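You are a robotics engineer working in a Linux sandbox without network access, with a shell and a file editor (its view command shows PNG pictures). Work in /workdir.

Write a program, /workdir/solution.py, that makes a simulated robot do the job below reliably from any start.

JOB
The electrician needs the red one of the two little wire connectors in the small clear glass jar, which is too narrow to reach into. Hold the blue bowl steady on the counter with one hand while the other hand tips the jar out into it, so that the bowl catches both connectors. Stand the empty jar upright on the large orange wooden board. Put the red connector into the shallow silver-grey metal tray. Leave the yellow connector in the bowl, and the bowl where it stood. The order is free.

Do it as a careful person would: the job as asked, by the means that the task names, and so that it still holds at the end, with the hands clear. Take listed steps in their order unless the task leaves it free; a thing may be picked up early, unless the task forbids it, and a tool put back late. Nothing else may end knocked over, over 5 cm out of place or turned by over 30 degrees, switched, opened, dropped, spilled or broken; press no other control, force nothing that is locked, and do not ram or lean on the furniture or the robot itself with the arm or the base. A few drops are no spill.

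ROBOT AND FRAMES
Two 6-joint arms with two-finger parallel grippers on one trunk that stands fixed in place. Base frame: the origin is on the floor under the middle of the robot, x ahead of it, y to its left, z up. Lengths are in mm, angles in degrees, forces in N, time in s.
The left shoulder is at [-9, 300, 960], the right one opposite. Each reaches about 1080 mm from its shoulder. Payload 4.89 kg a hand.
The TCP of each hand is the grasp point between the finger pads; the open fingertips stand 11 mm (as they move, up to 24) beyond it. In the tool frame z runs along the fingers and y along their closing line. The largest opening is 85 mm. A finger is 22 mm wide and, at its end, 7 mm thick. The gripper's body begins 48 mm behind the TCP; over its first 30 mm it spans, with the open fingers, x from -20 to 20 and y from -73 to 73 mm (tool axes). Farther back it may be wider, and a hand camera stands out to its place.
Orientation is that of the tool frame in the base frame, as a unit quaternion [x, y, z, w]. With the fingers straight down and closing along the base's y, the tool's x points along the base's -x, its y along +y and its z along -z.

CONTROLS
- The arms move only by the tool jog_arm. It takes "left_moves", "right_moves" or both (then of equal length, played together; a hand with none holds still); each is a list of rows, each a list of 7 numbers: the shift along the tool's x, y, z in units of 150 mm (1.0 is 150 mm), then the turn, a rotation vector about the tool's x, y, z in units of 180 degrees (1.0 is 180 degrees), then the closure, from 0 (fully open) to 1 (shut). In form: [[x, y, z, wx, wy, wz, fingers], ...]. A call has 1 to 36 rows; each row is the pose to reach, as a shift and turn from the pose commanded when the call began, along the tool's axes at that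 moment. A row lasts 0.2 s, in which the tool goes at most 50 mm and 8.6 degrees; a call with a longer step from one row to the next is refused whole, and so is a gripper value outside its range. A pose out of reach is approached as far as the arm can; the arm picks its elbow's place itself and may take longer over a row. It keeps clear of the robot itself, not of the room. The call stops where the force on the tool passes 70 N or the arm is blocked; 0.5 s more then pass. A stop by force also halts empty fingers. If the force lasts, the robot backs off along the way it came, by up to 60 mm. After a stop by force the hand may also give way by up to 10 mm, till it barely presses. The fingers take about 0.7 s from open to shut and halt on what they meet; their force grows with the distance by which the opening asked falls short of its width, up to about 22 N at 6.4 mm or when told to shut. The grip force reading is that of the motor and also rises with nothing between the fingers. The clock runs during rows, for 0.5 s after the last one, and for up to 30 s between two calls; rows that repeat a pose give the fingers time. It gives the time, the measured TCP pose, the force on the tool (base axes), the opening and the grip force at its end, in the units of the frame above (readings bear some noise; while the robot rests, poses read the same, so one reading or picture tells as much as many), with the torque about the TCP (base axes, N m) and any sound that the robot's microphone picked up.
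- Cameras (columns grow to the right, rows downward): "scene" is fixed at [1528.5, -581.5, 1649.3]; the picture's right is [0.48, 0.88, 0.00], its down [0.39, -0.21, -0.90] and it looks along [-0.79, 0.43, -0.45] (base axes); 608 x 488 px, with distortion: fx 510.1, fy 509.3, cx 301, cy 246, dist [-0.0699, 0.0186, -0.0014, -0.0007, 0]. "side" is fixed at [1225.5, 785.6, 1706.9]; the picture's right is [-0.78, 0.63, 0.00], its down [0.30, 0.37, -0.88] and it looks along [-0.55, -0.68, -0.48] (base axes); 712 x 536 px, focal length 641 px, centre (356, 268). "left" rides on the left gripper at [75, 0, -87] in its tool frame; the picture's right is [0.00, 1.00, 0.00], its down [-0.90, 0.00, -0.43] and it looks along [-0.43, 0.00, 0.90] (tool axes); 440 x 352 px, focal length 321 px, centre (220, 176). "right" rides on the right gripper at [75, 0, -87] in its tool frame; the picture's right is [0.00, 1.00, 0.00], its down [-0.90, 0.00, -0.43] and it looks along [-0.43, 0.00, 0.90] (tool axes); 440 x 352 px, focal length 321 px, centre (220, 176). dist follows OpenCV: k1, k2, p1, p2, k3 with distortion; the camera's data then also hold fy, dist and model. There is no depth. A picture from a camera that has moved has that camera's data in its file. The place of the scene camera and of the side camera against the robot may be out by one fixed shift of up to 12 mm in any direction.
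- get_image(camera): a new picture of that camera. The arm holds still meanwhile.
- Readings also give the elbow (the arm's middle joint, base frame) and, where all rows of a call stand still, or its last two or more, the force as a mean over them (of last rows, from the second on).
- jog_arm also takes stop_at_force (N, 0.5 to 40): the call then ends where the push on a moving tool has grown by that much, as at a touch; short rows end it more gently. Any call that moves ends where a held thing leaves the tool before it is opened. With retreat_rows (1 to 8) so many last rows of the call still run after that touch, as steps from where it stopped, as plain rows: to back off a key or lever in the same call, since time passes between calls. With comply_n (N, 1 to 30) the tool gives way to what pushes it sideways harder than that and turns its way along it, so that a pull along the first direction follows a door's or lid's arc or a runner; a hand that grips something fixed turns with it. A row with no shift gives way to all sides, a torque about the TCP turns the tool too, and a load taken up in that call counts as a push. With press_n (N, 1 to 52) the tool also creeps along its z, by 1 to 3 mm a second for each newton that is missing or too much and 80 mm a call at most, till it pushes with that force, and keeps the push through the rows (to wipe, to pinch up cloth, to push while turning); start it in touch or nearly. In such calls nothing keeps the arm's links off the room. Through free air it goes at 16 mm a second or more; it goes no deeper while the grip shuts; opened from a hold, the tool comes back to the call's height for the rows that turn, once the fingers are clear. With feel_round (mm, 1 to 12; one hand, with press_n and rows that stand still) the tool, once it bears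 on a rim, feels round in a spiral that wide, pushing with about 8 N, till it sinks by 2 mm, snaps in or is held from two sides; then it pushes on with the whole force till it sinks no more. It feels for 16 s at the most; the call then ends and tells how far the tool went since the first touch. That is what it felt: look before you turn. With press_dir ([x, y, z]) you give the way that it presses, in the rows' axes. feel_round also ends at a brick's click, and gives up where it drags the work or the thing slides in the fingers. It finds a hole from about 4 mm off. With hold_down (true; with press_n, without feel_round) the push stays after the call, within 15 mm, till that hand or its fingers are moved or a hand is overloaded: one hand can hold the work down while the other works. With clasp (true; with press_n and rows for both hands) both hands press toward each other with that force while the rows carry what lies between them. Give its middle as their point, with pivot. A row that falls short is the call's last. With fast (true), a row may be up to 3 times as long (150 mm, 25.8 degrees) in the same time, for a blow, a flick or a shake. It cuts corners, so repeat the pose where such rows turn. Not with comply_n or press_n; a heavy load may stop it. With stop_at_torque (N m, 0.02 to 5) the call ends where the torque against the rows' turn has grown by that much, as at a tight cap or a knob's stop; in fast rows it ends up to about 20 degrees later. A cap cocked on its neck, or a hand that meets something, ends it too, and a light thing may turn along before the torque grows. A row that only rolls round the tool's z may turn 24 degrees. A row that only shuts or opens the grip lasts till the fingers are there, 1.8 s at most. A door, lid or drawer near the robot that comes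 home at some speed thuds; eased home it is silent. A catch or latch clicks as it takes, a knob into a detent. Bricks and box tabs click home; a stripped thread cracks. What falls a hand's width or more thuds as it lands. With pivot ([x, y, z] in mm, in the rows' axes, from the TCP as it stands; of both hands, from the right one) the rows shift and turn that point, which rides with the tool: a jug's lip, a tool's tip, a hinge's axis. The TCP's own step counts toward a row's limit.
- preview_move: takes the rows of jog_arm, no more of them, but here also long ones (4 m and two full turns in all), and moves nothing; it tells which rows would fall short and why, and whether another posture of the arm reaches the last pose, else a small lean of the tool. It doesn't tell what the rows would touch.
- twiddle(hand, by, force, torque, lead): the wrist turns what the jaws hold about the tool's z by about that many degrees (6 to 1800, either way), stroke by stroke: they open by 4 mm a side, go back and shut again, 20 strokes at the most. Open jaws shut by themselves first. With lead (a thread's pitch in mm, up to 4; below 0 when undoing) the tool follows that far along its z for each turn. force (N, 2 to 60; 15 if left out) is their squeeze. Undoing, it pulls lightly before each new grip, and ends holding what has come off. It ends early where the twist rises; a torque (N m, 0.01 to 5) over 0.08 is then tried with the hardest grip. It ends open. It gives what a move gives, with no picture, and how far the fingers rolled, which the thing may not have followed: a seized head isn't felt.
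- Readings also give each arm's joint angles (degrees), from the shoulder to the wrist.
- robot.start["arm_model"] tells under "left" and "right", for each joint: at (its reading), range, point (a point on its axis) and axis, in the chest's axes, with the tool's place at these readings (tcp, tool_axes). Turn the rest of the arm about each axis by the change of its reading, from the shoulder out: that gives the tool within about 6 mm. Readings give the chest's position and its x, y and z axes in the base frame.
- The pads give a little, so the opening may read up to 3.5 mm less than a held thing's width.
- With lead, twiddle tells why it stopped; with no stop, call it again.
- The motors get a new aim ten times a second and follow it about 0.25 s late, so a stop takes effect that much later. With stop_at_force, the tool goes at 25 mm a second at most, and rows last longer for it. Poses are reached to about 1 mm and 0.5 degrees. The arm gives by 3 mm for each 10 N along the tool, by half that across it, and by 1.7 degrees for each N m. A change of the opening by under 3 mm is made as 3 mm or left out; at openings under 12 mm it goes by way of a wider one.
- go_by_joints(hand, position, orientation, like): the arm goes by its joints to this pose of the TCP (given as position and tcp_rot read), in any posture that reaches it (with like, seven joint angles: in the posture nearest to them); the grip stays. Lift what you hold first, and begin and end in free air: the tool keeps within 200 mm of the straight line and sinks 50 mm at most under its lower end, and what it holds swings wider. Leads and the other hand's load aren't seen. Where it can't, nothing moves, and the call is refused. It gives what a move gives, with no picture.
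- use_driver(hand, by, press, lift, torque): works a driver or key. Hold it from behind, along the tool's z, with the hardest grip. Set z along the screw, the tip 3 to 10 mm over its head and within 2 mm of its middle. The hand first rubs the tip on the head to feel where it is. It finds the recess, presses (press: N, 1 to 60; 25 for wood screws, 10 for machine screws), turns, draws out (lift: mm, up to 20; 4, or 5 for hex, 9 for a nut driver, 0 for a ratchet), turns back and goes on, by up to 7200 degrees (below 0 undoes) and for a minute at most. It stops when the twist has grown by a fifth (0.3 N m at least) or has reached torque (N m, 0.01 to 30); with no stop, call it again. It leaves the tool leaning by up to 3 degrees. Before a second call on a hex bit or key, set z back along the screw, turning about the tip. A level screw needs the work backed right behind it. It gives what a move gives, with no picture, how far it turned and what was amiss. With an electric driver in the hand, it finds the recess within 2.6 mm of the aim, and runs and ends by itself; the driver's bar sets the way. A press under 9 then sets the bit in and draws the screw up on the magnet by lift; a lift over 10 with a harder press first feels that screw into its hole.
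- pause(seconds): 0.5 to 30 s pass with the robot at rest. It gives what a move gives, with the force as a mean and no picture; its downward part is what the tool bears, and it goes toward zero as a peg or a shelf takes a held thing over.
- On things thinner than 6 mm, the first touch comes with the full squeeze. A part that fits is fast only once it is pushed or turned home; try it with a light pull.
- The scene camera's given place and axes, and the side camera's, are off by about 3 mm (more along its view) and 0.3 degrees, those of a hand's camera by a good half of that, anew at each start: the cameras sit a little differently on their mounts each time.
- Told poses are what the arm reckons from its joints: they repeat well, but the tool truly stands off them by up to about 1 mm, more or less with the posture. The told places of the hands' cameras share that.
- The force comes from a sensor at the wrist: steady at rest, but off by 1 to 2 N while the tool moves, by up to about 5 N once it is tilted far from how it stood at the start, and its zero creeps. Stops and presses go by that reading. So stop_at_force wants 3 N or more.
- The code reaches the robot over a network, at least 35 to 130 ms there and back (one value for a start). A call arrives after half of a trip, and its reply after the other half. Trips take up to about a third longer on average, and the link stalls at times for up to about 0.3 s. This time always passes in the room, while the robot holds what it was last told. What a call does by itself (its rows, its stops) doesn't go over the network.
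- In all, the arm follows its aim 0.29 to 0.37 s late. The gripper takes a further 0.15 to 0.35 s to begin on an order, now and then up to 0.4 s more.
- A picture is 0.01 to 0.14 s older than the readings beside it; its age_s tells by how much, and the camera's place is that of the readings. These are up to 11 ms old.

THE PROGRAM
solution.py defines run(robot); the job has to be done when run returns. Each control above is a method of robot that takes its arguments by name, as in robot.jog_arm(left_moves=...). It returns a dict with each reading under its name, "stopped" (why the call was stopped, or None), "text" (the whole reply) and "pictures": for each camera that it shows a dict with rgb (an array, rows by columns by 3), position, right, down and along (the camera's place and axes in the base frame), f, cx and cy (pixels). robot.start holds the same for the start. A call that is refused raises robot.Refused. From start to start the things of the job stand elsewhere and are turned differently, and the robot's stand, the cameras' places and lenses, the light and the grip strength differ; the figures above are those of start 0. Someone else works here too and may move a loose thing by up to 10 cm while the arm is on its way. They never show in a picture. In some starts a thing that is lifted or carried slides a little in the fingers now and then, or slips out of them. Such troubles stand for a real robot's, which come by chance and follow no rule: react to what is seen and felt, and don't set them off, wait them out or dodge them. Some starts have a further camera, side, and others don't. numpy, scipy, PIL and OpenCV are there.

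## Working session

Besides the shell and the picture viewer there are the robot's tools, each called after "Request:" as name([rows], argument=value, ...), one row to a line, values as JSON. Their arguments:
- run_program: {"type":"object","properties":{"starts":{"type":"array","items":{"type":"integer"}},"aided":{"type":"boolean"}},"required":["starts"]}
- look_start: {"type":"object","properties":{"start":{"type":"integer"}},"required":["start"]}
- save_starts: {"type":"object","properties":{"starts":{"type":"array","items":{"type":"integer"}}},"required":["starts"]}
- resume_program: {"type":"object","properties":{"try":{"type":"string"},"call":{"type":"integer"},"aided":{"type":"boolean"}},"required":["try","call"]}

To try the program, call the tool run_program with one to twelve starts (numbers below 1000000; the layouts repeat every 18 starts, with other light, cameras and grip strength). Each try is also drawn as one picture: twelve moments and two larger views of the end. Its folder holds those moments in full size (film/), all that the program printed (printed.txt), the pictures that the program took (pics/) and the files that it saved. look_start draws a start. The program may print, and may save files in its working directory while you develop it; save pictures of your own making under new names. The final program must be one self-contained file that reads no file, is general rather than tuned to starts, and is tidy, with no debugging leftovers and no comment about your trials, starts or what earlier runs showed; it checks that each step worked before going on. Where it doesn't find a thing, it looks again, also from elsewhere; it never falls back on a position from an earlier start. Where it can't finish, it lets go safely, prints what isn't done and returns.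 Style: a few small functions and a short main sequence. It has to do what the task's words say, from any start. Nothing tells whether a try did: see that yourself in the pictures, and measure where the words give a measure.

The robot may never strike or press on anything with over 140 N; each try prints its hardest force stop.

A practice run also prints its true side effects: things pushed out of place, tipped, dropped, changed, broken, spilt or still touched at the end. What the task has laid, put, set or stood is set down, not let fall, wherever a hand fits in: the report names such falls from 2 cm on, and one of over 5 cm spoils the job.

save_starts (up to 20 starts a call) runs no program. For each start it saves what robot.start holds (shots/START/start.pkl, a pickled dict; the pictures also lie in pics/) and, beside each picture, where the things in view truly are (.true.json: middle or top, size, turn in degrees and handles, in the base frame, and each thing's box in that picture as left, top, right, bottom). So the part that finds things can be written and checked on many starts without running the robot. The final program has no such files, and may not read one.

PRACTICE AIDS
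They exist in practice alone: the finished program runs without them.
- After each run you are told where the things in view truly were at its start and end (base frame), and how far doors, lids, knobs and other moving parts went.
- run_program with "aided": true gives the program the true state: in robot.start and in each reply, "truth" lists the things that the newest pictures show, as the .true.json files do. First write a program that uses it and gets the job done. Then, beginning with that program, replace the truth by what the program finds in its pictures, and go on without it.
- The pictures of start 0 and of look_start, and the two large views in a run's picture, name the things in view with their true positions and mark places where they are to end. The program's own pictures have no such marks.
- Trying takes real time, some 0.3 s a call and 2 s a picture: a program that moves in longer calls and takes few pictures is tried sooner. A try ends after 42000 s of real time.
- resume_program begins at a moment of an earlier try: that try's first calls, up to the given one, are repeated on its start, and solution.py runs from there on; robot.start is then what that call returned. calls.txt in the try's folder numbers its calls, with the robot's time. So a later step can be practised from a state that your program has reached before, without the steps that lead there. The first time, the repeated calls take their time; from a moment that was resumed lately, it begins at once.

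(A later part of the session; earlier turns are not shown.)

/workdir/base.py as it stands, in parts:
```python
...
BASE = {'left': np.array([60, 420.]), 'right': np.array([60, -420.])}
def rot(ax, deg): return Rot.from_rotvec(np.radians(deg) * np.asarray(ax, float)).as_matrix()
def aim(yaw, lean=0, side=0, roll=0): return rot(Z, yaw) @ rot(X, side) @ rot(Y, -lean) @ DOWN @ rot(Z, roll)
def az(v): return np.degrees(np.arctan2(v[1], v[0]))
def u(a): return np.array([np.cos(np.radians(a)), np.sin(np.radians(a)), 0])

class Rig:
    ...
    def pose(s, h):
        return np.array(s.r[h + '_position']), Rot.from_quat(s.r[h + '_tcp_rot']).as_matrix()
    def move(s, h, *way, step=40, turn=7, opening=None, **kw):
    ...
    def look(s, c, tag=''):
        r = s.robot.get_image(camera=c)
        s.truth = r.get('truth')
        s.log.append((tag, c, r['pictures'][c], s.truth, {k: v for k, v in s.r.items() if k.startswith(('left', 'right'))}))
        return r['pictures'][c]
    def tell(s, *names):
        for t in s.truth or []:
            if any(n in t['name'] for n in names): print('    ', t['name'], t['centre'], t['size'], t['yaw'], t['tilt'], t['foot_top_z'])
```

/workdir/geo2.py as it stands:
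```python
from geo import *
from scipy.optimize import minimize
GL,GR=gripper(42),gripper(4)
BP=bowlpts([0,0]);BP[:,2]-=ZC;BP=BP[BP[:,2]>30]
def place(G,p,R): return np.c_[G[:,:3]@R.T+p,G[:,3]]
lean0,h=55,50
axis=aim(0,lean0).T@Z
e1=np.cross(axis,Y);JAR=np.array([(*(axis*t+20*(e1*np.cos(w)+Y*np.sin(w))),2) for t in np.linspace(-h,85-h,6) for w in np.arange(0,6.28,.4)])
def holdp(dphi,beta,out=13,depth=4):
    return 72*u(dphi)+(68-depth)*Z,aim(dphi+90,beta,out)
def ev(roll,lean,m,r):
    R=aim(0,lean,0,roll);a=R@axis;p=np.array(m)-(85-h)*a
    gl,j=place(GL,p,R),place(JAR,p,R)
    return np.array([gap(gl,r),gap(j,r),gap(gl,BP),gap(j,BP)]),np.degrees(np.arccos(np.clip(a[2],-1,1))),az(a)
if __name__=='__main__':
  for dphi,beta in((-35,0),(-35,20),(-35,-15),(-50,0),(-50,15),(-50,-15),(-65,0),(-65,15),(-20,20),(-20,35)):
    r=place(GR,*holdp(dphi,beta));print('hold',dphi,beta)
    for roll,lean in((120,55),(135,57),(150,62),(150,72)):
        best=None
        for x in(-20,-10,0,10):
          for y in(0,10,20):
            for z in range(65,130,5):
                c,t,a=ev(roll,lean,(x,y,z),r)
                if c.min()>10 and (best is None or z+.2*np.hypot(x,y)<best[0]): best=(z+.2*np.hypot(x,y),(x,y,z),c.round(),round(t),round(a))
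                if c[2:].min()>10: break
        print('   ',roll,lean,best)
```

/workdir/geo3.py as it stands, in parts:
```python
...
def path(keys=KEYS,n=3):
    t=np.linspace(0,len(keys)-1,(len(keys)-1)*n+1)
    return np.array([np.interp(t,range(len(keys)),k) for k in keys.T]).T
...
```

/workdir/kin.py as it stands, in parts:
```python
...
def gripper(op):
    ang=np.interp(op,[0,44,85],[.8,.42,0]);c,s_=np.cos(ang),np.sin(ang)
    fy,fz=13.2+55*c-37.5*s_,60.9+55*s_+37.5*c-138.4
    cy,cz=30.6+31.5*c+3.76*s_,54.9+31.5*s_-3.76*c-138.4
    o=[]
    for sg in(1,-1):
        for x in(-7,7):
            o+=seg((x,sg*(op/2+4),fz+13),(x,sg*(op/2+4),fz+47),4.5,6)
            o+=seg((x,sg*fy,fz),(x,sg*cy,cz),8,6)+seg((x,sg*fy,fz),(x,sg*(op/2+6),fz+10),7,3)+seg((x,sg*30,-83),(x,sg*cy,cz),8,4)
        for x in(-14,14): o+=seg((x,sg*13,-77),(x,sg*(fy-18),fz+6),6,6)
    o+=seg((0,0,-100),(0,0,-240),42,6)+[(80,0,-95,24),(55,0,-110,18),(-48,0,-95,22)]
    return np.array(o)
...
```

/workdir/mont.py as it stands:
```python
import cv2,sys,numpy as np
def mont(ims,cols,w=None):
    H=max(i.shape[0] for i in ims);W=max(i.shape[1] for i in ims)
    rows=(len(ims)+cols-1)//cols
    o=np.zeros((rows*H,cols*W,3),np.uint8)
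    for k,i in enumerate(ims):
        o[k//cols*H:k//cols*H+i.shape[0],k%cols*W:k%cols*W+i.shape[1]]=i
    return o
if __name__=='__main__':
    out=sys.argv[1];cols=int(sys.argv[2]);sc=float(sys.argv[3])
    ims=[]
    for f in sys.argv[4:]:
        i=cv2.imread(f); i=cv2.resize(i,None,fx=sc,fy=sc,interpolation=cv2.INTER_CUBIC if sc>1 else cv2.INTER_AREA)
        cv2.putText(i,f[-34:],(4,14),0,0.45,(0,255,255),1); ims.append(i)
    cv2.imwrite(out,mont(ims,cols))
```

Request:
run_program(starts=[10], aided=true)

```text
start 10: the program ran to its end; ended at 90 s after 79 calls; force stops 0; side effects: none; picture: runs/004_start10/film.png
truly, at the start (base frame, mm): cereal bowl middle [685.0, -224.0, 1094.0], turned -149.0 degrees; small jar middle [710.0, 0.0, 1103.0], turned -90.0 degrees; veneered shelf board middle [848.0, 305.0, 1084.0], turned -130.0 degrees; wire connector middle [710.0, 8.0, 1076.0], turned -90.0 degrees; drip tray middle [738.0, -668.0, 1071.0], turned -16.0 degrees; wire connector middle [710.0, -8.0, 1076.0], turned -90.0 degrees; drill bit middle [648.0, 123.0, 1063.0], turned -160.0 degrees
truly, at the end (base frame, mm): cereal bowl middle [698.0, -218.0, 1094.0], turned -161.0 degrees; small jar middle [710.0, 0.0, 1103.0], turned -90.0 degrees; veneered shelf board middle [848.0, 305.0, 1084.0], turned -130.0 degrees; wire connector middle [710.0, 8.0, 1076.0], turned -90.0 degrees; drip tray middle [738.0, -668.0, 1071.0], turned -16.0 degrees; wire connector middle [710.0, -8.0, 1076.0], turned -90.0 degrees; bit pack middle [1000.0, -400.0, 1065.0], turned -90.0 degrees; screw bag middle [639.0, 532.0, 1080.0], turned -125.0 degrees; screw case middle [1030.0, -150.0, 1074.0], turned -90.0 degrees; drill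 bit middle [711.0, 75.0, 1063.0], turned -130.0 degrees; wall plug bag middle [783.0, 535.0, 1107.0], turned -130.0 degrees; carpenter pencil middle [600.0, 735.0, 1063.0], turned -102.0 degrees; first bar clamp release middle [726.0, 652.0, 1072.0], slid to -0.0 (shut 0.0, open 5.0)
truly, parts that move: first bar clamp release slides from 0 (shut) to 5 (open) mm: -0 at the start, -0 to -0 on the way, -0 at the end
move right t 63.1 err [-0.2  0.1  0.1] op 11.5 23.8 F [-0.7, 1.4, -0.1] [-0.01, 0.05, 0.0] None []
OUT 8
     cereal bowl [691.0, -224.0, 1094.0] [150.0, 148.0, 68.0] -155.0 0 [1060.0, 1128.0]
move right t 64.7 err [0.  0.1 0. ] op 36.1 0.0 F [-0.4, 1.3, 0.0] [-0.12, 0.0, -0.1] None []
move right t 66.0 err [ 0.2 -0.6  0.3] op 36.1 0.2 F [0.7, 0.9, -0.3] [-0.08, 0.12, -0.06] None []
     cereal bowl [691.0, -224.0, 1094.0] [150.0, 148.0, 68.0] -155.0 0 [1060.0, 1128.0]
move right t 67.2 err [ 0.2  0.4 -0. ] op 36.1 0.1 F [0.3, 0.5, -0.3] [-0.04, 0.08, -0.02] None []
move right t 69.2 err [-0.5  0.2 -0.4] op 36.1 0.0 F [0.2, 0.7, 0.1] [-0.07, 0.1, -0.03] None []
move right t 70.8 err [ 0.1  0.1 -0.3] op 10.8 23.7 F [-0.2, 0.4, 0.0] [-0.25, 0.09, -0.01] None []
OUT 13
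     cereal bowl [696.0, -223.0, 1095.0] [150.0, 148.0, 68.0] -160.0 2 [1058.0, 1132.0]
move right t 72.3 err [0.1 0.  0.7] op 36.3 0.0 F [-0.1, 0.8, -0.2] [-0.07, 0.03, -0.05] None []
move right t 73.6 err [ 0.4 -0.7  0.2] op 36.3 0.0 F [0.2, 0.5, -0.8] [-0.02, 0.04, -0.02] None []
     cereal bowl [695.0, -223.0, 1094.0] [150.0, 148.0, 68.0] -158.0 0 [1060.0, 1128.0]
move right t 74.9 err [ 0.3 -0.1 -0.5] op 36.3 0.0 F [-0.4, 1.0, 0.1] [-0.11, 0.04, -0.08] None []
move right t 77.1 err [-0.1 -0.1 -0.2] op 36.3 0.0 F [-0.1, 1.1, 0.6] [-0.12, 0.09, -0.07] None []
move right t 78.7 err [ 0.3 -0.2 -0.5] op 12.4 23.1 F [-0.8, 0.8, 0.2] [-0.23, 0.02, -0.02] None []
OUT 18
     cereal bowl [698.0, -221.0, 1095.0] [150.0, 148.0, 68.0] -161.0 2 [1058.0, 1132.0]
move right t 80.4 err [-0.7  0.6  1. ] op 36.1 0.0 F [-0.2, 0.1, -0.2] [0.02, 0.04, -0.01] None []
move right t 81.7 err [-0.3 -0.1  0.2] op 36.1 0.1 F [0.2, 0.4, -0.6] [0.0, 0.06, -0.02] None []
     cereal bowl [697.0, -220.0, 1094.0] [150.0, 148.0, 68.0] -160.0 0 [1060.0, 1128.0]
move right t 82.9 err [-0.  -0.1  0.3] op 36.1 0.1 F [-0.1, 0.5, 0.1] [-0.04, 0.07, -0.05] None []
move right t 84.9 err [-0.3 -0.3 -0.6] op 36.1 0.0 F [-0.1, 0.5, 0.0] [-0.03, 0.07, -0.03] None []
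move right t 86.5 err [ 0.6  0.4 -0.6] op 14.0 23.7 F [-0.8, -0.4, 0.2] [0.0, 0.03, 0.07] None []
OUT 23
     cereal bowl [698.0, -217.0, 1094.0] [150.0, 148.0, 68.0] -161.0 1 [1059.0, 1129.0]
move right t 88.2 err [0.1 0.  0.3] op 36.3 0.1 F [0.2, 0.5, -0.3] [-0.03, 0.07, -0.02] None []
move right t 89.5 err [-0.1  0.   0.4] op 36.3 0.0 F [0.0, 1.0, -0.1] [-0.08, 0.08, -0.07] None []
     cereal bowl [698.0, -218.0, 1094.0] [150.0, 148.0, 68.0] -161.0 0 [1060.0, 1128.0]
```

```bash
cd /workdir; grep -A1 -E "PROBE" runs/004_start10/printed.txt | grep -E "PROBE|bowl" | cut -c1-150; grep -B3 "OUT 8" runs/004_start10/printed.txt | cut -c1-150; python3 mont.py v/a.png 4 1 $(ls runs/004_start10/pics/*_right.png | tail -12)
```

```text
PROBE [-1.000e-01 -1.291e+02  2.430e+01] [0.4, 0.5, 0.3]
PROBE [ 0.  -0.4 32.4] [1.0, -0.1, 0.6]
PROBE [  0.4 -15.4  32.1] [0.8, -0.3, 0.4]
PROBE [  0.  -21.9  32.2] [0.5, 0.2, 2.7]
PROBE [  0.1 -27.9  34.3] [0.5, -0.4, 0.5]
PROBE [  0.4 -34.   39.3] [0.5, 0.2, 0.7]
PROBE [ -0.6 -39.8  46.5] [0.3, 0.0, 0.5]
PROBE [ -0.1 -45.6  49.6] [0.4, 0.1, 0.3]
move right t 59.5 err [ 0.  -0.7 -0. ] op 36.1 0.1 F [0.4, 0.6, -0.4] [-0.05, 0.09, -0.03] None []
move right t 61.5 err [-0.2 -0.1 -0.5] op 36.1 0.0 F [1.2, 0.7, -0.2] [-0.05, 0.2, -0.02] None []
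move right t 63.1 err [-0.2  0.1  0.1] op 11.5 23.8 F [-0.7, 1.4, -0.1] [-0.01, 0.05, 0.0] None []
OUT 8
```

View /workdir/v/a.png

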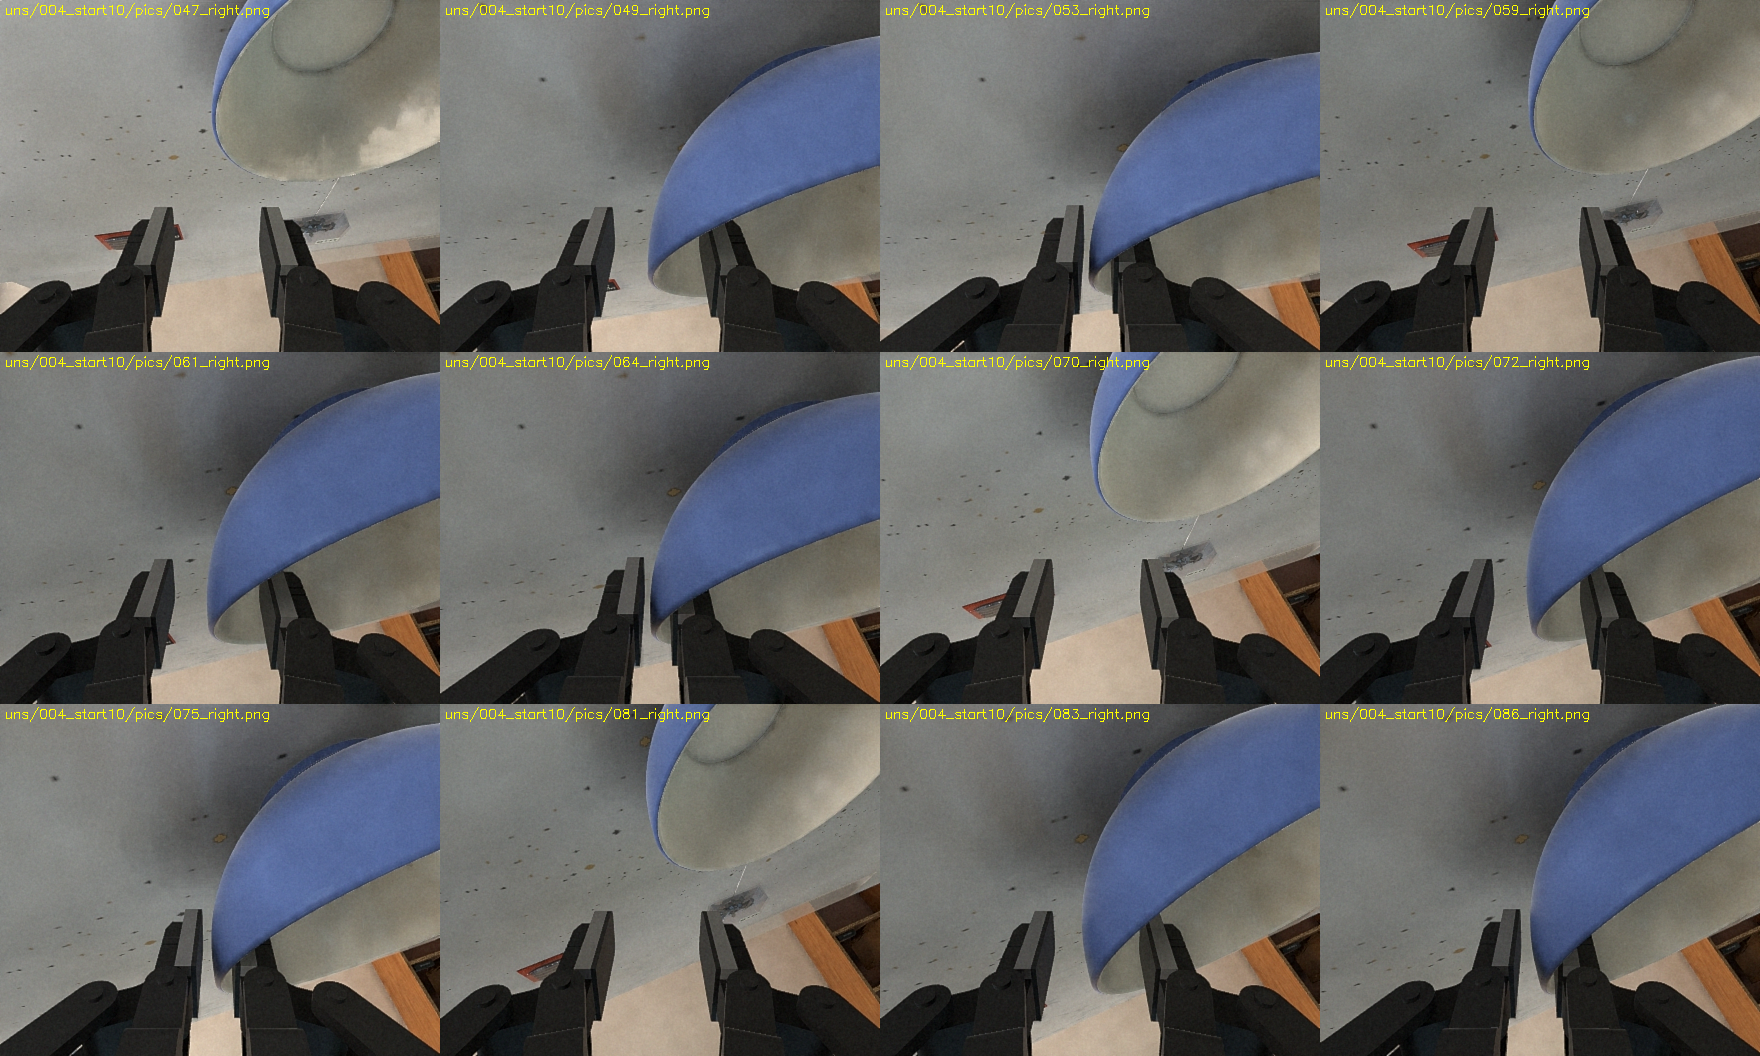

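```bash
cd /workdir; python3 - <<'E'
s=open('kin.py').read()
s=s.replace("fy,fz=13.2+55*c-37.5*s_,60.9+55*s_+37.5*c-138.4","fy,fz=13.2+37*c-44*s_+18,60.9+37*s_+44*c-6.5-138.4")
open('kin.py','w').write(s)
E
cat > geo5.py <<'E'
from geo3 import *
KEYS=np.array([[0,55,-70,55,185],[50,60,-45,35,160],[90,63,-18,15,130],[113,65,-5,8,115],[130,68,-3,8,108],[142,71,-3,8,105],[160,72,-12,22,115]],float)
for dphi,beta in((-45,35),(-45,40)):
    p,R=holdp(dphi,beta,10,-1);r=place(gripper(9),p-5*u(dphi+90),R)
    print('   ',[tuple(int(v) for v in ev(k[0],k[1],k[2:],r)[0]) for k in path(KEYS,n=2)])
E
python3 geo5.py
cat base.py - > solution.py <<'E'

import itertools
ZC = 1060.0
BOWL = np.array([[33, 8], [36.7, 10], [42.4, 15], [48.3, 22], [54, 29], [62, 41], [68, 56], [71, 68], [80, 68], [81, 0]])
POUR = np.array([[0,55,-70,55,185],[50,60,-45,35,160],[90,63,-18,15,130],[113,65,-5,8,115],[130,68,-3,8,108],[142,71,-3,8,105]], float)

def slack(h, p, R):
    w = p - 242 * R[:, 2] - np.r_[BASE[h], 960]
    side = 1 if h == 'left' else -1
    n = u(az(w) + side * np.degrees(np.arcsin(127 / np.hypot(w[0], w[1]))) + 90)
    link = np.cross(R[:, 2], n); link /= np.linalg.norm(link)
    e = w - 100 * link
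    return 817 - np.linalg.norm(e - (e @ n) * n)

def tip(w): return np.sqrt(57.5 ** 2 - (w / 2 - 5.7) ** 2) - 33

def balls(c, a):
    return c + np.outer([-9, -3, 3, 9], a), np.array([8.2, 7.2, 6.2, 5.2])

def plan(red, yellow, ground):
    c, a = red
    head = az(c[:2] - BASE['right'])
    best = None
    leans = [(0, 0)] + [(l, d) for l in (9, 17, 25) for d in range(0, 360, 45)]
    for (lean, d), turn in itertools.product(leans, (90, 75, 105, 60, 120, 0, 10, -10)):
        yaw = head + (az(a) + turn - 90 - head + 90) % 180 - 90
        R = rot(u(head + d - 90), lean) @ aim(yaw)
        if slack('right', c - 70 * R[:, 2], R) < 6: continue
        e1 = np.cross(a, [.01, 0, 1]); e1 /= np.linalg.norm(e1); e2 = np.cross(a, e1)
        ring = np.array([np.cos(t) * e1 + np.sin(t) * e2 for t in np.arange(12) * np.pi / 6])
        pts = np.r_[-12 * a + 8 * ring, 12 * a + 4.2 * ring] @ R
        lo, hi = pts[:, 1].min(), pts[:, 1].max()
        x0 = (-3 * a @ R)[0]
        for dx, g1, g2 in itertools.product((0, -4, 4, -8, 8), (2, 3.5, 6), (2, 3.5, 6)):
            w = hi - lo + g1 + g2; mid = np.array([x0 + dx, (hi + g2 + lo - g1) / 2, 0])
            out = np.array([(sx * x, sy * y, z) for sx in (1, -1) for sy in (1, -1) for x, y, z in ((11, w / 2, 0), (11, w / 2 + 7.5, 0), (11, w / 2 + 16, -33), (15, w / 2 + 35, -48), (22, 70, -82))] + [(x, y, -92) for x in (55, 78, 102) for y in (-24, 24)])
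            P = c + (out + mid) @ R.T
            depth = ((P[:, 2] - ground(P)) / -R[2, 2]).min()
            clear = 9
            if yellow is not None:
                q, r = balls(*yellow); q = (q - c) @ R - mid
                dd = np.abs(q[:, :2]) - [11, w / 2 + 7.5]
                clear = (np.linalg.norm(np.maximum(dd, 0), axis=1) + np.minimum(dd.max(1), 0) - r).min()
            score = 2 * min(g1, g2, clear, 3.5) + .4 * (g1 + g2 + min(clear, 8)) + 3 * min(depth, 3) + min(depth, 5) - abs(dx) * .25 - lean * .06 - {90: 0, 75: .5, 105: .5, 60: 2, 120: 2, 0: 1.5}.get(turn, 2.5)
            if best is None or score > best[0]:
                best = (score, c + R @ (mid + [0, 0, depth - tip(w)]), R, w, dict(lean=lean, d=d, turn=turn, dx=dx, g=(g1, g2), depth=round(depth, 1), clear=round(clear, 1)))
    print('PLAN', round(best[0], 1), best[3], best[4])
    return best[1:4]

def run(robot):
    g = Rig(robot)
    try: job(g)
    finally: pickle.dump(g.log, open('log.pkl', 'wb'))

def job(g):
    K = {}
    def see(c, tag):
        g.look(c, tag)
        for t in g.truth:
            n = t['name']
            if n in ('small jar', 'cereal bowl', 'drip tray', 'veneered shelf board'):
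                p = np.array([*t['centre'][:2], ZC])
                if n in K and np.linalg.norm(K[n] - p) > 12 and not (n == 'small jar' and g.grip['left'] > .9): print('MOVED', n, K[n], p, tag)
                K[n] = p
    def view(h, P, high, back):
        head = az(P[:2] - BASE[h])
        for lean in range(0, 60, 5):
            R = aim(head, lean); p = P + high * Z - (back + high * np.tan(np.radians(lean))) * u(head)
            if slack(h, p, R) > 25: return p, R
    see('scene', 'start')
    g.move('right', (np.array([560, -560, 1400.]), aim(0))); see('right', 'survey')
    g.move('left', (np.array([620, 430, 1400.]), aim(0))); see('left', 'survey')
    g.move('right', (np.array([580, -170, 1400.]), aim(0))); see('right', 'survey')
    g.move('left', (np.array([540, 150, 1400.]), aim(0))); see('left', 'survey')
    g.move('left', (np.array([500, 300, 1400.]), aim(0)))
    for _ in range(4):
        B = K['cereal bowl']
        g.move('right', view('right', B, 170, 25), opening=40); see('right', 'bowl')
        if np.linalg.norm(B - K['cereal bowl']) > 12: continue
        head = az(B[:2] - BASE['left']); phi = head - 45
        R = aim(phi + 90, 37, 10); p = B + 71 * u(phi) - 5 * u(phi + 90) + 69 * Z; up = rot(u(phi + 90), 10) @ Z
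        g.move('right', (p + 55 * up, R)); see('right', 'prehold')
        if np.linalg.norm(B - K['cereal bowl']) < 5: break
    g.move('right', (p, R), step=15); g.move('right', opening=0); see('right', 'hold'); g.tell('bowl')
    hold = p, R, up
    h = 50
    for _ in range(4):
        J = K['small jar']
        hj = az(J[:2] - BASE['left']) - 15
        R = aim(hj, 25); g.move('left', (J + 150 * Z - 100 * u(hj), R)); see('left', 'jarhigh')
        if np.linalg.norm(J - K['small jar']) > 12: continue
        R = aim(hj, 55); p = J + h * Z
        g.move('left', (p - 65 * R[:, 2], R)); see('left', 'jarpre')
        if np.linalg.norm(J - K['small jar']) < 5: break
    g.move('left', (p, R), step=20); see('left', 'jarat')
    g.move('left', opening=0); see('left', 'jarheld')
    axis = R.T @ Z
    def rel(tag):
        see('left', tag); p, R = g.pose('left')
        for t in g.truth:
            if t['name'] == 'small jar': print('   JAR', tag, (R.T @ (t['centre'] - p)).round(1), t['tilt'], round(np.degrees(np.arccos(np.clip((R @ axis)[2], -1, 1)))))
    g.move('left', (p + 100 * Z, R), step=20); rel('lifted')
    H = rot(Z, head)
    way = []
    for k in POUR:
        R = H @ aim(0, k[1], 0, k[0]); way.append((B + H @ k[2:] - (85 - h) * R @ axis, R))
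    g.move('left', way[0]); rel('prepour')
    g.move('left', *way[1:3]); rel('half')
    g.move('left', *way[3:], turn=3); rel('poured'); g.tell('wire', 'bowl')
    g.move('left', *way[-2::-1]); rel('upright')
    W = K['veneered shelf board']
    R = aim(az(W[:2] - BASE['left']), 55); p = W + (32 + h) * Z
    g.move('left', (p + 65 * Z, R)); rel('overboard')
    g.move('left', (p + 18 * Z, R)); rel('nearboard')
    g.move('left', (p - 15 * Z, R), step=2.5, stop_at_force=4); rel('onboard')
    g.move('left', opening=85)
    p, R = g.pose('left')
    g.move('left', (p - 70 * R[:, 2], R)); see('left', 'stood')
    g.move('left', (p - 100 * R[:, 2] + 80 * Z, aim(az(W[:2] - BASE['left']), 25))); see('left', 'stood2')
    g.move('left', (np.array([520, 450, 1380.]), aim(0)))
    p, R, up = hold
    g.move('right', opening=36); g.move('right', (p + 60 * up, R))
    def wires(tag):
        pic = g.look('right', tag); out = {}
        for t in g.truth:
            if 'wire' in t['name']:
                b = t['box']; px = pic['rgb'][b[1]:b[3] + 1, b[0]:b[2] + 1].reshape(-1, 3).astype(float) + 5
                out[((px[:, 0] > 1.7 * px[:, 1]).mean() - (px[:, 1] > 1.7 * px[:, 2]).mean())] = t
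        o = [out[k] for k in sorted(out, reverse=True)]
        g.tell('wire')
        return [(np.array(t['centre']), u(t['yaw']) if t['tilt'] > 45 else Z) for t in o]
    ground = lambda P: ZC + np.interp(np.linalg.norm(P[:, :2] - K['cereal bowl'][:2], axis=1), *BOWL.T)
    g.move('right', view('right', B, 140, 15)); see('right', 'inbowl')
    red, yellow = wires('inbowl')
    p, R, w = plan(red, yellow, ground)
    g.move('right', (p - 70 * R[:, 2] + 30 * Z, R), opening=w); g.move('right', (p - 40 * R[:, 2], R)); wires('prepick')
    g.move('right', (p - 8 * R[:, 2], R), step=15)
    g.move('right', (p + 4 * R[:, 2], R), step=1.2, stop_at_force=3); print('TOUCH', (g.pose('right')[0] - p) @ R)
    p = g.pose('right')[0] - 1.2 * R[:, 2]
    g.move('right', (p, R)); wires('atpick'); g.move('right', opening=0)
    g.move('right', (p - 40 * R[:, 2], R), step=15); wires('picked')
    q = view('right', B, 125, 15); g.move('right', q); wires('raised')
    for _ in range(2):
        T = K['drip tray']; g.move('right', view('right', T, 150, 15)); see('right', 'tray')
        if np.linalg.norm(T - K['drip tray']) < 12: break
    p, R = view('right', T, 42, 0); g.move('right', (p, R)); wires('pretray')
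    g.move('right', (p - 24 * Z, R), step=2, stop_at_force=3); print('TRAY', g.pose('right')[0] - T); wires('attray')
    g.move('right', opening=36); g.move('right', view('right', T, 150, 15)); see('right', 'end'); g.tell('wire')
E
```

```text
    [(74, 87, 59, 27), (71, 79, 42, 13), (73, 62, 32, 12), (72, 48, 22, 13), (60, 38, 14, 19), (51, 33, 13, 23), (43, 29, 13, 25), (38, 27, 13, 30), (30, 26, 15, 33), (24, 25, 18, 36), (17, 25, 21, 39), (18, 32, 26, 46), (18, 38, 31, 44)]
    [(75, 88, 59, 27), (72, 80, 42, 13), (74, 64, 32, 12), (72, 50, 22, 13), (60, 40, 14, 19), (51, 36, 13, 23), (43, 31, 13, 25), (42, 29, 13, 30), (35, 28, 15, 33), (29, 27, 18, 36), (22, 26, 21, 39), (22, 33, 26, 46), (22, 40, 31, 44)]
```

```bash
cd /workdir; python3 - <<'E'
s=open('solution.py').read()
s=s.replace("127 / np","134 / np")
s=s.replace("def run(robot):",'''from scipy.optimize import minimize
def project(pic, P):
    d = np.asarray(P) - pic['position']
    return np.stack([d @ pic['right'], d @ pic['down']], -1) / (d @ pic['along'])[..., None] * pic['f'] + [pic['cx'] - .5, pic['cy'] - .5]
def on_level(pic, px, z):
    d = pic['along'] + ((px[0] - pic['cx'] + .5) * pic['right'] + (px[1] - pic['cy'] + .5) * pic['down']) / pic['f']
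    return pic['position'] + d * (z - pic['position'][2]) / d[2]
def cone(c, a):
    e1 = np.cross(a, [.01, 0, 1]); e1 /= np.linalg.norm(e1); e2 = np.cross(a, e1)
    ring = np.array([np.cos(t) * e1 + np.sin(t) * e2 for t in np.arange(12) * np.pi / 6])
    return c + np.r_[-12 * a + 8 * ring, 12 * a + 4.2 * ring]
def conn(pic, colour, near, ground):
    im = cv2.GaussianBlur(pic['rgb'].astype(np.float32), (0, 0), .8) + 4
    L = np.log(im / np.median(im.reshape(-1, 3), axis=0))
    a, b = L[..., 0] - L[..., 1], L[..., 1] - L[..., 2]
    m = ((a > .4) & (a > b) if colour == 'red' else (b > .45) & (b > a)).astype(np.uint8)
    n, lab, st, cen = cv2.connectedComponentsWithStats(m)
    ks = [k for k in range(1, n) if st[k, 4] > 80 and np.linalg.norm(on_level(pic, cen[k], ZC + 14)[:2] - near[:2]) < 60]
    if not ks: return None
    k = max(ks, key=lambda k: st[k, 4]); m = lab == k
    c0 = on_level(pic, cen[k], ZC + 14)
    def place(v):
        c = np.array([v[0], v[1], 0]); c[2] = ground(c[None])[0] + 6.2
        return c, u(v[2] * 5) * .988 - .156 * Z
    def cost(v):
        o = np.zeros(m.shape, np.uint8)
        cv2.fillConvexPoly(o, cv2.convexHull((project(pic, cone(*place(v))) * 16).astype(np.int32)), 1, shift=4)
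        return 1 - (o & m).sum() / (o | m).sum()
    starts = sorted(([c0[0], c0[1], y] for y in range(0, 72, 4)), key=cost)[:3]
    r = min((minimize(cost, s, method='Nelder-Mead', options=dict(initial_simplex=s + np.r_[np.zeros((1, 3)), 1.5 * np.eye(3)], xatol=.1, fatol=.002)) for s in starts), key=lambda r: r.fun)
    print('   CONN', colour, np.round(place(r.x)[0], 1), round(r.x[2] * 5), round(r.fun, 2))
    return place(r.x)

def run(robot):''')
i=s.index("        pic = g.look('right', tag); out = {}"); j=s.index("    ground = lambda")
s=s[:i]+'''        pic = g.look('right', tag); g.tell('wire')
        if tag in ('inbowl', 'prepick'): return [conn(pic, c, K['cereal bowl'], ground) for c in ('red', 'yellow')]
'''+s[j:]
open('solution.py','w').write(s)
E
```

```text
(no output)
```

Request:
run_program(starts=[0,16,13], aided=true)

```text
start 0: the program ran to its end; ended at 90 s after 73 calls; force stops 0; side effects: none; picture: runs/005_start0/film.png
truly, at the start (base frame, mm): cereal bowl middle [799.0, -277.0, 1094.0], turned 38.0 degrees; small jar middle [710.0, 0.0, 1103.0], turned -90.0 degrees; veneered shelf board middle [848.0, 305.0, 1084.0], turned -130.0 degrees; wire connector middle [710.0, 8.0, 1076.0], turned -90.0 degrees; drip tray middle [739.0, -510.0, 1071.0], turned 49.0 degrees; wire connector middle [710.0, -8.0, 1076.0], turned -90.0 degrees; drill bit middle [648.0, 123.0, 1063.0], turned -160.0 degrees
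truly, at the end (base frame, mm): cereal bowl middle [801.0, -276.0, 1094.0], turned 36.0 degrees; small jar middle [847.0, 303.0, 1135.0], turned -51.0 degrees; veneered shelf board middle [848.0, 305.0, 1084.0], turned -130.0 degrees; wire connector middle [733.0, -512.0, 1070.0], turned 11.0 degrees; drip tray middle [739.0, -510.0, 1071.0], turned 48.0 degrees; wire connector middle [820.0, -274.0, 1074.0], turned -32.0 degrees; bit pack middle [1000.0, -400.0, 1065.0], turned -90.0 degrees; screw bag middle [639.0, 532.0, 1080.0], turned -125.0 degrees; wall plug bag middle [783.0, 535.0, 1107.0], turned -130.0 degrees; shelf bracket middle [660.0, -893.0, 1070.0], turned -70.0 degrees; carpenter pencil middle [600.0, 735.0, 1063.0], turned -102.0 degrees; first bar clamp jaw middle [713.0, 691.0, 1072.0], slid to 0.0 (shut -44.0, open 130.0)
truly, parts that move: first bar clamp jaw slides from -44 (shut) to 130 (open) mm: 0 at the start, 0 to 0 on the way, 0 at the end; first bar clamp release slides from 0 (shut) to 5 (open) mm: -0 at the start, -0 to -0 on the way, -0 at the end
he tool got ["stopped in row 10 (right hand): the force on the tool changed by as much as was asked; the commanded pose now lies on the row's line, as far along as the tool got"]
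TOUCH [-0.48377419 -0.19262108 -0.21468614]
move right t 76.6 err [-0.5 -0.2 -0.3] op 24.8 0.1 F [0.8, 0.6, -0.5] [-0.07, 0.12, -0.01] None []
     wire connector [765.0, -274.0, 1080.0] [16.0, 16.0, 24.0] 54.0 139 [1063.0, 1096.0]
     wire connector [820.0, -274.0, 1074.0] [16.0, 16.0, 24.0] -32.0 99 [1061.0, 1087.0]
move right t 77.9 err [0.8 1.  0. ] op 13.6 22.1 F [0.5, 0.7, -0.7] [-0.07, 0.07, 0.01] None []
move right t 79.3 err [-1.  -0.5 -0.1] op 13.6 21.5 F [0.2, 0.5, -0.9] [-0.07, 0.02, 0.02] None []
     wire connector [772.0, -263.0, 1118.0] [16.0, 16.0, 24.0] 33.0 137 [1102.0, 1134.0]
     wire connector [820.0, -274.0, 1074.0] [16.0, 16.0, 24.0] -32.0 99 [1061.0, 1087.0]
move right t 81.5 err [0.2 0.  0.6] op 13.6 22.1 F [0.3, 0.2, 0.1] [0.0, 0.03, -0.02] None []
     wire connector [778.0, -282.0, 1162.0] [16.0, 16.0, 24.0] 63.0 134 [1146.0, 1178.0]
     wire connector [820.0, -274.0, 1074.0] [16.0, 16.0, 24.0] -32.0 99 [1061.0, 1087.0]
move right t 83.6 err [-0.9 -0.8 -2.2] op 13.6 21.8 F [0.6, 0.3, -0.2] [-0.03, 0.07, 0.0] None []
move right t 85.1 err [-0.1  0.6  0.8] op 13.6 21.9 F [0.7, 0.1, 0.0] [0.01, 0.08, 0.01] None []
     wire connector [732.0, -509.0, 1079.0] [16.0, 16.0, 24.0] 44.0 135 [1063.0, 1095.0]
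     wire connector [820.0, -274.0, 1074.0] [16.0, 16.0, 24.0] -32.0 99 [1061.0, 1087.0]
move right t 86.6 err [ 0.4  0.5 20.6] op 13.6 21.4 F [0.2, 0.4, 0.5] [-0.03, 0.03, 0.0] stopped in row 4 (right hand): the force on the tool changed by as much as was asked; the commanded pose now lies on the row's line, as far along as the tool got ["stopped in row 4 (right hand): the force on the tool changed by as much as was asked; the commanded pose now lies on the row's line, as far along as the tool got"]
TRAY [ 0.4  0.5 38.6]
     wire connector [733.0, -509.0, 1075.0] [16.0, 16.0, 24.0] 44.0 134 [1059.0, 1092.0]
     wire connector [820.0, -274.0, 1074.0] [16.0, 16.0, 24.0] -32.0 99 [1061.0, 1087.0]
move right t 88.2 err [0. 0. 0.] op 36.4 0.0 F [0.5, 0.3, 0.5] [-0.03, 0.05, 0.0] None []
move right t 89.8 err [-0.5  1.   0.4] op 36.4 0.0 F [0.2, 0.6, 0.0] [-0.07, 0.01, -0.02] None []
     wire connector [733.0, -512.0, 1070.0] [16.0, 16.0, 24.0] 11.0 99 [1060.0, 1080.0]
     wire connector [820.0, -274.0, 1074.0] [16.0, 16.0, 24.0] -32.0 99 [1061.0, 1087.0]

start 16: the program ran to its end; ended at 93 s after 73 calls; force stops 0; side effects: none; picture: runs/005_start16/film.png
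truly, at the start (base frame, mm): cereal bowl middle [802.0, 28.0, 1094.0], turned -12.0 degrees; small jar middle [710.0, 200.0, 1103.0], turned -90.0 degrees; veneered shelf board middle [848.0, 505.0, 1084.0], turned -130.0 degrees; wire connector middle [710.0, 208.0, 1076.0], turned -90.0 degrees; drip tray middle [700.0, -425.0, 1071.0], turned 120.0 degrees; wire connector middle [710.0, 192.0, 1076.0], turned -90.0 degrees
truly, at the end (base frame, mm): cereal bowl middle [805.0, 32.0, 1094.0], turned -15.0 degrees; small jar middle [848.0, 505.0, 1135.0], turned -52.0 degrees; veneered shelf board middle [848.0, 505.0, 1084.0], turned -130.0 degrees; wire connector middle [693.0, -417.0, 1070.0], turned -104.0 degrees; drip tray middle [700.0, -425.0, 1071.0], turned 120.0 degrees; wire connector middle [793.0, 45.0, 1074.0], turned -118.0 degrees; shelf bracket middle [660.0, -693.0, 1070.0], turned -70.0 degrees; drill bit middle [648.0, 323.0, 1063.0], turned -160.0 degrees; bit pack middle [1000.0, -200.0, 1065.0], turned -90.0 degrees; drill bit middle [711.0, 276.0, 1063.0], turned -130.0 degrees; screw bag middle [639.0, 732.0, 1080.0], turned -125.0 degrees
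truly, parts that move: first bar clamp release slides from 0 (shut) to 5 (open) mm: -0 at the start, -0 to -0 on the way, -0 at the end
ng as the tool got ["stopped in row 11 (right hand): the force on the tool changed by as much as was asked; the commanded pose now lies on the row's line, as far along as the tool got"]
TOUCH [-0.07252286 -0.41516983 -0.28192762]
move right t 78.2 err [ 0.2  0.1 -0.2] op 26.0 0.1 F [0.4, -0.1, 0.7] [0.01, 0.05, -0.04] None []
     wire connector [801.0, 13.0, 1074.0] [16.0, 16.0, 24.0] 153.0 99 [1062.0, 1086.0]
     wire connector [793.0, 45.0, 1074.0] [16.0, 16.0, 24.0] -118.0 99 [1063.0, 1085.0]
move right t 79.9 err [0.  0.  0.1] op 12.8 45.1 F [0.2, -0.2, 0.8] [0.04, 0.03, -0.03] None []
move right t 81.5 err [ 0.  -0.2  0. ] op 12.8 45.1 F [0.6, 0.6, 1.0] [-0.07, 0.06, -0.05] None []
     wire connector [789.0, 14.0, 1112.0] [16.0, 16.0, 24.0] -172.0 98 [1103.0, 1122.0]
     wire connector [793.0, 45.0, 1074.0] [16.0, 16.0, 24.0] -118.0 99 [1063.0, 1085.0]
move right t 83.1 err [-0.7  0.1 -0.4] op 12.8 44.8 F [0.6, 0.8, 0.5] [-0.11, 0.08, -0.04] None []
     wire connector [758.0, 2.0, 1160.0] [16.0, 16.0, 24.0] 161.0 97 [1150.0, 1171.0]
     wire connector [793.0, 45.0, 1074.0] [16.0, 16.0, 24.0] -118.0 99 [1063.0, 1085.0]
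move right t 86.4 err [ 0.8 -0.4  1.1] op 12.8 44.9 F [0.5, 0.7, 0.2] [-0.09, 0.08, 0.0] None []
move right t 88.1 err [0.9 1.  0. ] op 12.8 44.6 F [0.7, -0.1, 0.2] [0.01, 0.1, 0.01] None []
     wire connector [693.0, -423.0, 1079.0] [16.0, 16.0, 24.0] 156.0 112 [1066.0, 1093.0]
     wire connector [793.0, 45.0, 1074.0] [16.0, 16.0, 24.0] -118.0 99 [1063.0, 1085.0]
move right t 90.1 err [ 0.4  0.3 16.8] op 12.8 45.5 F [-0.1, 0.1, 1.5] [0.04, 0.05, 0.02] stopped in row 6 (right hand): the force on the tool changed by as much as was asked; the commanded pose now lies on the row's line, as far along as the tool got ["stopped in row 6 (right hand): the force on the tool changed by as much as was asked; the commanded pose now lies on the row's line, as far along as the tool got"]
TRAY [ 0.4  0.3 34.8]
     wire connector [692.0, -424.0, 1072.0] [16.0, 16.0, 24.0] 156.0 111 [1059.0, 1085.0]
     wire connector [793.0, 45.0, 1074.0] [16.0, 16.0, 24.0] -118.0 99 [1063.0, 1085.0]
move right t 91.6 err [0. 0. 0.] op 36.0 0.0 F [0.0, 0.2, 1.1] [0.0, 0.02, 0.02] None []
move right t 93.1 err [ 0.6 -0.1  0.1] op 36.0 0.0 F [0.2, 0.3, -0.1] [-0.02, 0.05, -0.01] None []
     wire connector [693.0, -417.0, 1070.0] [16.0, 16.0, 24.0] -104.0 99 [1057.0, 1083.0]
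     wire connector [793.0, 45.0, 1074.0] [16.0, 16.0, 24.0] -118.0 99 [1063.0, 1085.0]

start 13: the program ran to its end; ended at 89 s after 73 calls; force stops 0; side effects: none; picture: runs/005_start13/film.png
truly, at the start (base frame, mm): cereal bowl middle [778.0, -12.0, 1094.0], turned -180.0 degrees; small jar middle [710.0, 100.0, 1103.0], turned -90.0 degrees; veneered shelf board middle [848.0, 405.0, 1084.0], turned -130.0 degrees; wire connector middle [710.0, 108.0, 1076.0], turned -90.0 degrees; drip tray middle [865.0, -381.0, 1071.0], turned 66.0 degrees; wire connector middle [710.0, 92.0, 1076.0], turned -90.0 degrees; drill bit middle [648.0, 223.0, 1063.0], turned -160.0 degrees
truly, at the end (base frame, mm): cereal bowl middle [779.0, -10.0, 1094.0], turned 178.0 degrees; small jar middle [849.0, 406.0, 1135.0], turned -50.0 degrees; veneered shelf board middle [848.0, 405.0, 1084.0], turned -130.0 degrees; wire connector middle [852.0, -382.0, 1070.0], turned -5.0 degrees; drip tray middle [865.0, -381.0, 1071.0], turned 66.0 degrees; wire connector middle [787.0, -29.0, 1074.0], turned 155.0 degrees; bit pack middle [1000.0, -300.0, 1065.0], turned -90.0 degrees; screw bag middle [639.0, 632.0, 1080.0], turned -125.0 degrees; drill bit middle [648.0, 223.0, 1063.0], turned -160.0 degrees; screw case middle [1030.0, -50.0, 1074.0], turned -90.0 degrees; wall plug bag middle [783.0, 635.0, 1107.0], turned -130.0 degrees
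tool got ["stopped in row 12 (right hand): the force on the tool changed by as much as was asked; the commanded pose now lies on the row's line, as far along as the tool got"]
TOUCH [-0.01317714  0.27858567  0.5064717 ]
move right t 74.8 err [ 0.4 -0.4 -0.3] op 36.4 0.1 F [-0.1, -0.3, -0.2] [0.01, -0.06, 0.02] None []
     wire connector [799.0, -17.0, 1074.0] [16.0, 16.0, 24.0] 9.0 99 [1061.0, 1087.0]
     wire connector [788.0, -29.0, 1074.0] [16.0, 16.0, 24.0] 154.0 99 [1061.0, 1087.0]
move right t 76.3 err [0.1 0.  0.1] op 24.5 37.2 F [0.1, -0.5, -0.2] [0.02, -0.07, 0.02] None []
move right t 77.8 err [-0.4  0.3 -0.3] op 24.5 36.9 F [-0.3, -0.3, -0.5] [0.01, -0.11, 0.01] None []
     wire connector [783.0, -12.0, 1110.0] [16.0, 16.0, 24.0] 9.0 99 [1097.0, 1123.0]
     wire connector [787.0, -29.0, 1074.0] [16.0, 16.0, 24.0] 155.0 99 [1061.0, 1086.0]
move right t 79.6 err [-0.8  0.1  0.4] op 24.5 36.8 F [0.1, -0.2, -0.1] [0.05, 0.0, -0.01] None []
     wire connector [739.0, -33.0, 1161.0] [16.0, 16.0, 24.0] 34.0 87 [1149.0, 1172.0]
     wire connector [787.0, -29.0, 1074.0] [16.0, 16.0, 24.0] 155.0 99 [1061.0, 1086.0]
move right t 82.5 err [2.5 0.7 0.7] op 24.5 36.9 F [0.0, 0.2, -1.7] [-0.02, -0.07, -0.02] None []
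move right t 84.1 err [-0.3 -0.  -0.2] op 24.5 36.7 F [0.0, 0.0, 0.0] [-0.01, -0.01, -0.01] None []
     wire connector [852.0, -382.0, 1078.0] [16.0, 16.0, 24.0] 8.0 87 [1066.0, 1090.0]
     wire connector [787.0, -29.0, 1074.0] [16.0, 16.0, 24.0] 155.0 99 [1061.0, 1086.0]
move right t 85.7 err [ 0.4 -0.5 18.1] op 24.5 37.0 F [0.1, 0.1, 0.3] [-0.02, -0.01, 0.0] stopped in row 5 (right hand): the force on the tool changed by as much as was asked; the commanded pose now lies on the row's line, as far along as the tool got ["stopped in row 5 (right hand): the force on the tool changed by as much as was asked; the commanded pose now lies on the row's line, as far along as the tool got"]
TRAY [-3.3 -0.7 36.1]
     wire connector [852.0, -382.0, 1072.0] [16.0, 16.0, 24.0] 7.0 87 [1061.0, 1084.0]
     wire connector [787.0, -29.0, 1074.0] [16.0, 16.0, 24.0] 155.0 99 [1061.0, 1086.0]
move right t 87.0 err [0.  0.1 0. ] op 36.0 0.0 F [0.2, 0.4, -0.1] [-0.06, 0.01, -0.01] None []
move right t 88.7 err [-0.5  0.4  0.5] op 36.0 0.1 F [0.0, -0.4, -0.5] [0.06, -0.04, -0.01] None []
     wire connector [852.0, -382.0, 1070.0] [16.0, 16.0, 24.0] -5.0 99 [1057.0, 1083.0]
     wire connector [787.0, -29.0, 1074.0] [16.0, 16.0, 24.0] 155.0 99 [1061.0, 1086.0]
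```

```bash
cd /workdir; for s in 0 16 13; do grep -E "PLAN|CONN|JAR|MOVED|TOUCH" runs/005_start$s/printed.txt | cut -c1-170; grep -B2 -m1 CONN runs/005_start$s/printed.txt | head -2; done; cat > lg.py <<'E'
import pickle,sys,cv2,numpy as np
from mont import mont
def load(d): return pickle.load(open(d+'/log.pkl','rb'))
if __name__=='__main__':
    out,cols,sc,tags=sys.argv[1],int(sys.argv[2]),float(sys.argv[3]),sys.argv[4].split(',')
    ims=[]
    for d in sys.argv[5:]:
        for e in load(d):
            if (e[0] in tags or tags==['all']) and e[1] in('left','right'):
                i=cv2.resize(np.ascontiguousarray(e[2]['rgb'][...,::-1]),None,fx=sc,fy=sc,interpolation=cv2.INTER_AREA if sc<1 else cv2.INTER_CUBIC)
                cv2.putText(i,d.split('_')[-1][5:]+' '+e[0],(4,14),0,0.45,(0,255,255),1);ims.append(i)
    cv2.imwrite(out,mont(ims,cols))
E
python3 lg.py v/a.png 6 0.7 all runs/005_start16
```

```text
   JAR lifted [ 5.9 -1.1  3.8] 0 0
   JAR prepour [ 5.7 -1.2  3.9] 0 0
   JAR half [ 4.  -0.2  4.4] 75 75
   JAR poured [4.  0.3 4.1] 115 115
   JAR upright [ 6.4 -2.   4.3] 0 0
   JAR overboard [ 5.8 -1.6  4.5] 0 0
   JAR nearboard [ 6.2 -0.8  4. ] 0 0
   JAR onboard [ 5.5 -0.8  3.6] 0 0
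   CONN red [ 766.7 -272.3 1075. ] 337 0.35
   CONN yellow [ 819.7 -271.  1074.2] 229 0.15
PLAN -0.7 25.038474564235482 {'lean': 17, 'd': 225, 'turn': 90, 'dx': -8, 'g': (6, 3.5), 'depth': np.float64(-2.9), 'clear': np.float64(24.3)}
   CONN red [ 766.6 -275.5 1075. ] 8 0.35
   CONN yellow [ 820.8 -281.1 1074.2] 318 0.79
TOUCH [-0.48377419 -0.19262108 -0.21468614]
     wire connector [765.0, -274.0, 1080.0] [16.0, 16.0, 24.0] 54.0 139 [1063.0, 1096.0]
     wire connector [820.0, -274.0, 1074.0] [16.0, 16.0, 24.0] -32.0 99 [1061.0, 1087.0]
   JAR lifted [5.6 0.6 3.5] 0 0
   JAR prepour [5.7 0.1 3.8] 0 0
   JAR half [6.5 0.6 3.9] 75 75
   JAR poured [ 6.8 -0.1  3.9] 115 115
   JAR upright [6.3 0.4 3.7] 0 0
   JAR overboard [ 5.7 -0.2  4. ] 0 0
   JAR nearboard [ 6.3 -0.3  3.9] 0 0
   JAR onboard [5.6 0.3 3.4] 0 0
   CONN red [ 803.1   13.5 1074.2] 32 0.26
   CONN yellow [ 794.4   46.3 1074.2] 201 0.22
PLAN 17.5 25.65609946089188 {'lean': 17, 'd': 315, 'turn': 75, 'dx': -8, 'g': (3.5, 3.5), 'depth': np.float64(2.1), 'clear': np.float64(7.6)}
   CONN red [ 803.5   13.9 1074.2] 31 0.29
   CONN yellow [ 795.9   46.3 1074.2] 201 0.23
TOUCH [-0.07252286 -0.41516983 -0.28192762]
     wire connector [801.0, 13.0, 1074.0] [16.0, 16.0, 24.0] 153.0 99 [1062.0, 1086.0]
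     wire connector [793.0, 45.0, 1074.0] [16.0, 16.0, 24.0] -118.0 99 [1063.0, 1085.0]
   JAR lifted [5.8 1.1 4.2] 0 0
   JAR prepour [5.9 1.2 4.6] 1 0
   JAR half [6.5 0.3 5.3] 75 75
   JAR poured [ 5.4 -1.5  5.1] 115 115
   JAR upright [5.1 1.3 5.2] 0 0
   JAR overboard [5.5 0.9 5.8] 0 0
   JAR nearboard [6.  1.2 4.7] 0 0
   JAR onboard [4.9 0.9 4.9] 0 0
   CONN red [ 801.7  -15.2 1074.2] 114 0.27
   CONN yellow [ 790.   -27.7 1074.2] 78 0.14
PLAN 5.4 35.50136726713504 {'lean': 25, 'd': 315, 'turn': -10, 'dx': -8, 'g': (6, 3.5), 'depth': np.float64(0.3), 'clear': np.float64(2.6)}
   CONN red [ 802.5  -16.2 1074.2] 103 0.18
   CONN yellow [ 790.7  -27.5 1074.2] 80 0.14
TOUCH [-0.01317714  0.27858567  0.5064717 ]
     wire connector [799.0, -17.0, 1074.0] [16.0, 16.0, 24.0] 9.0 99 [1061.0, 1087.0]
     wire connector [788.0, -29.0, 1074.0] [16.0, 16.0, 24.0] 154.0 99 [1061.0, 1087.0]
```

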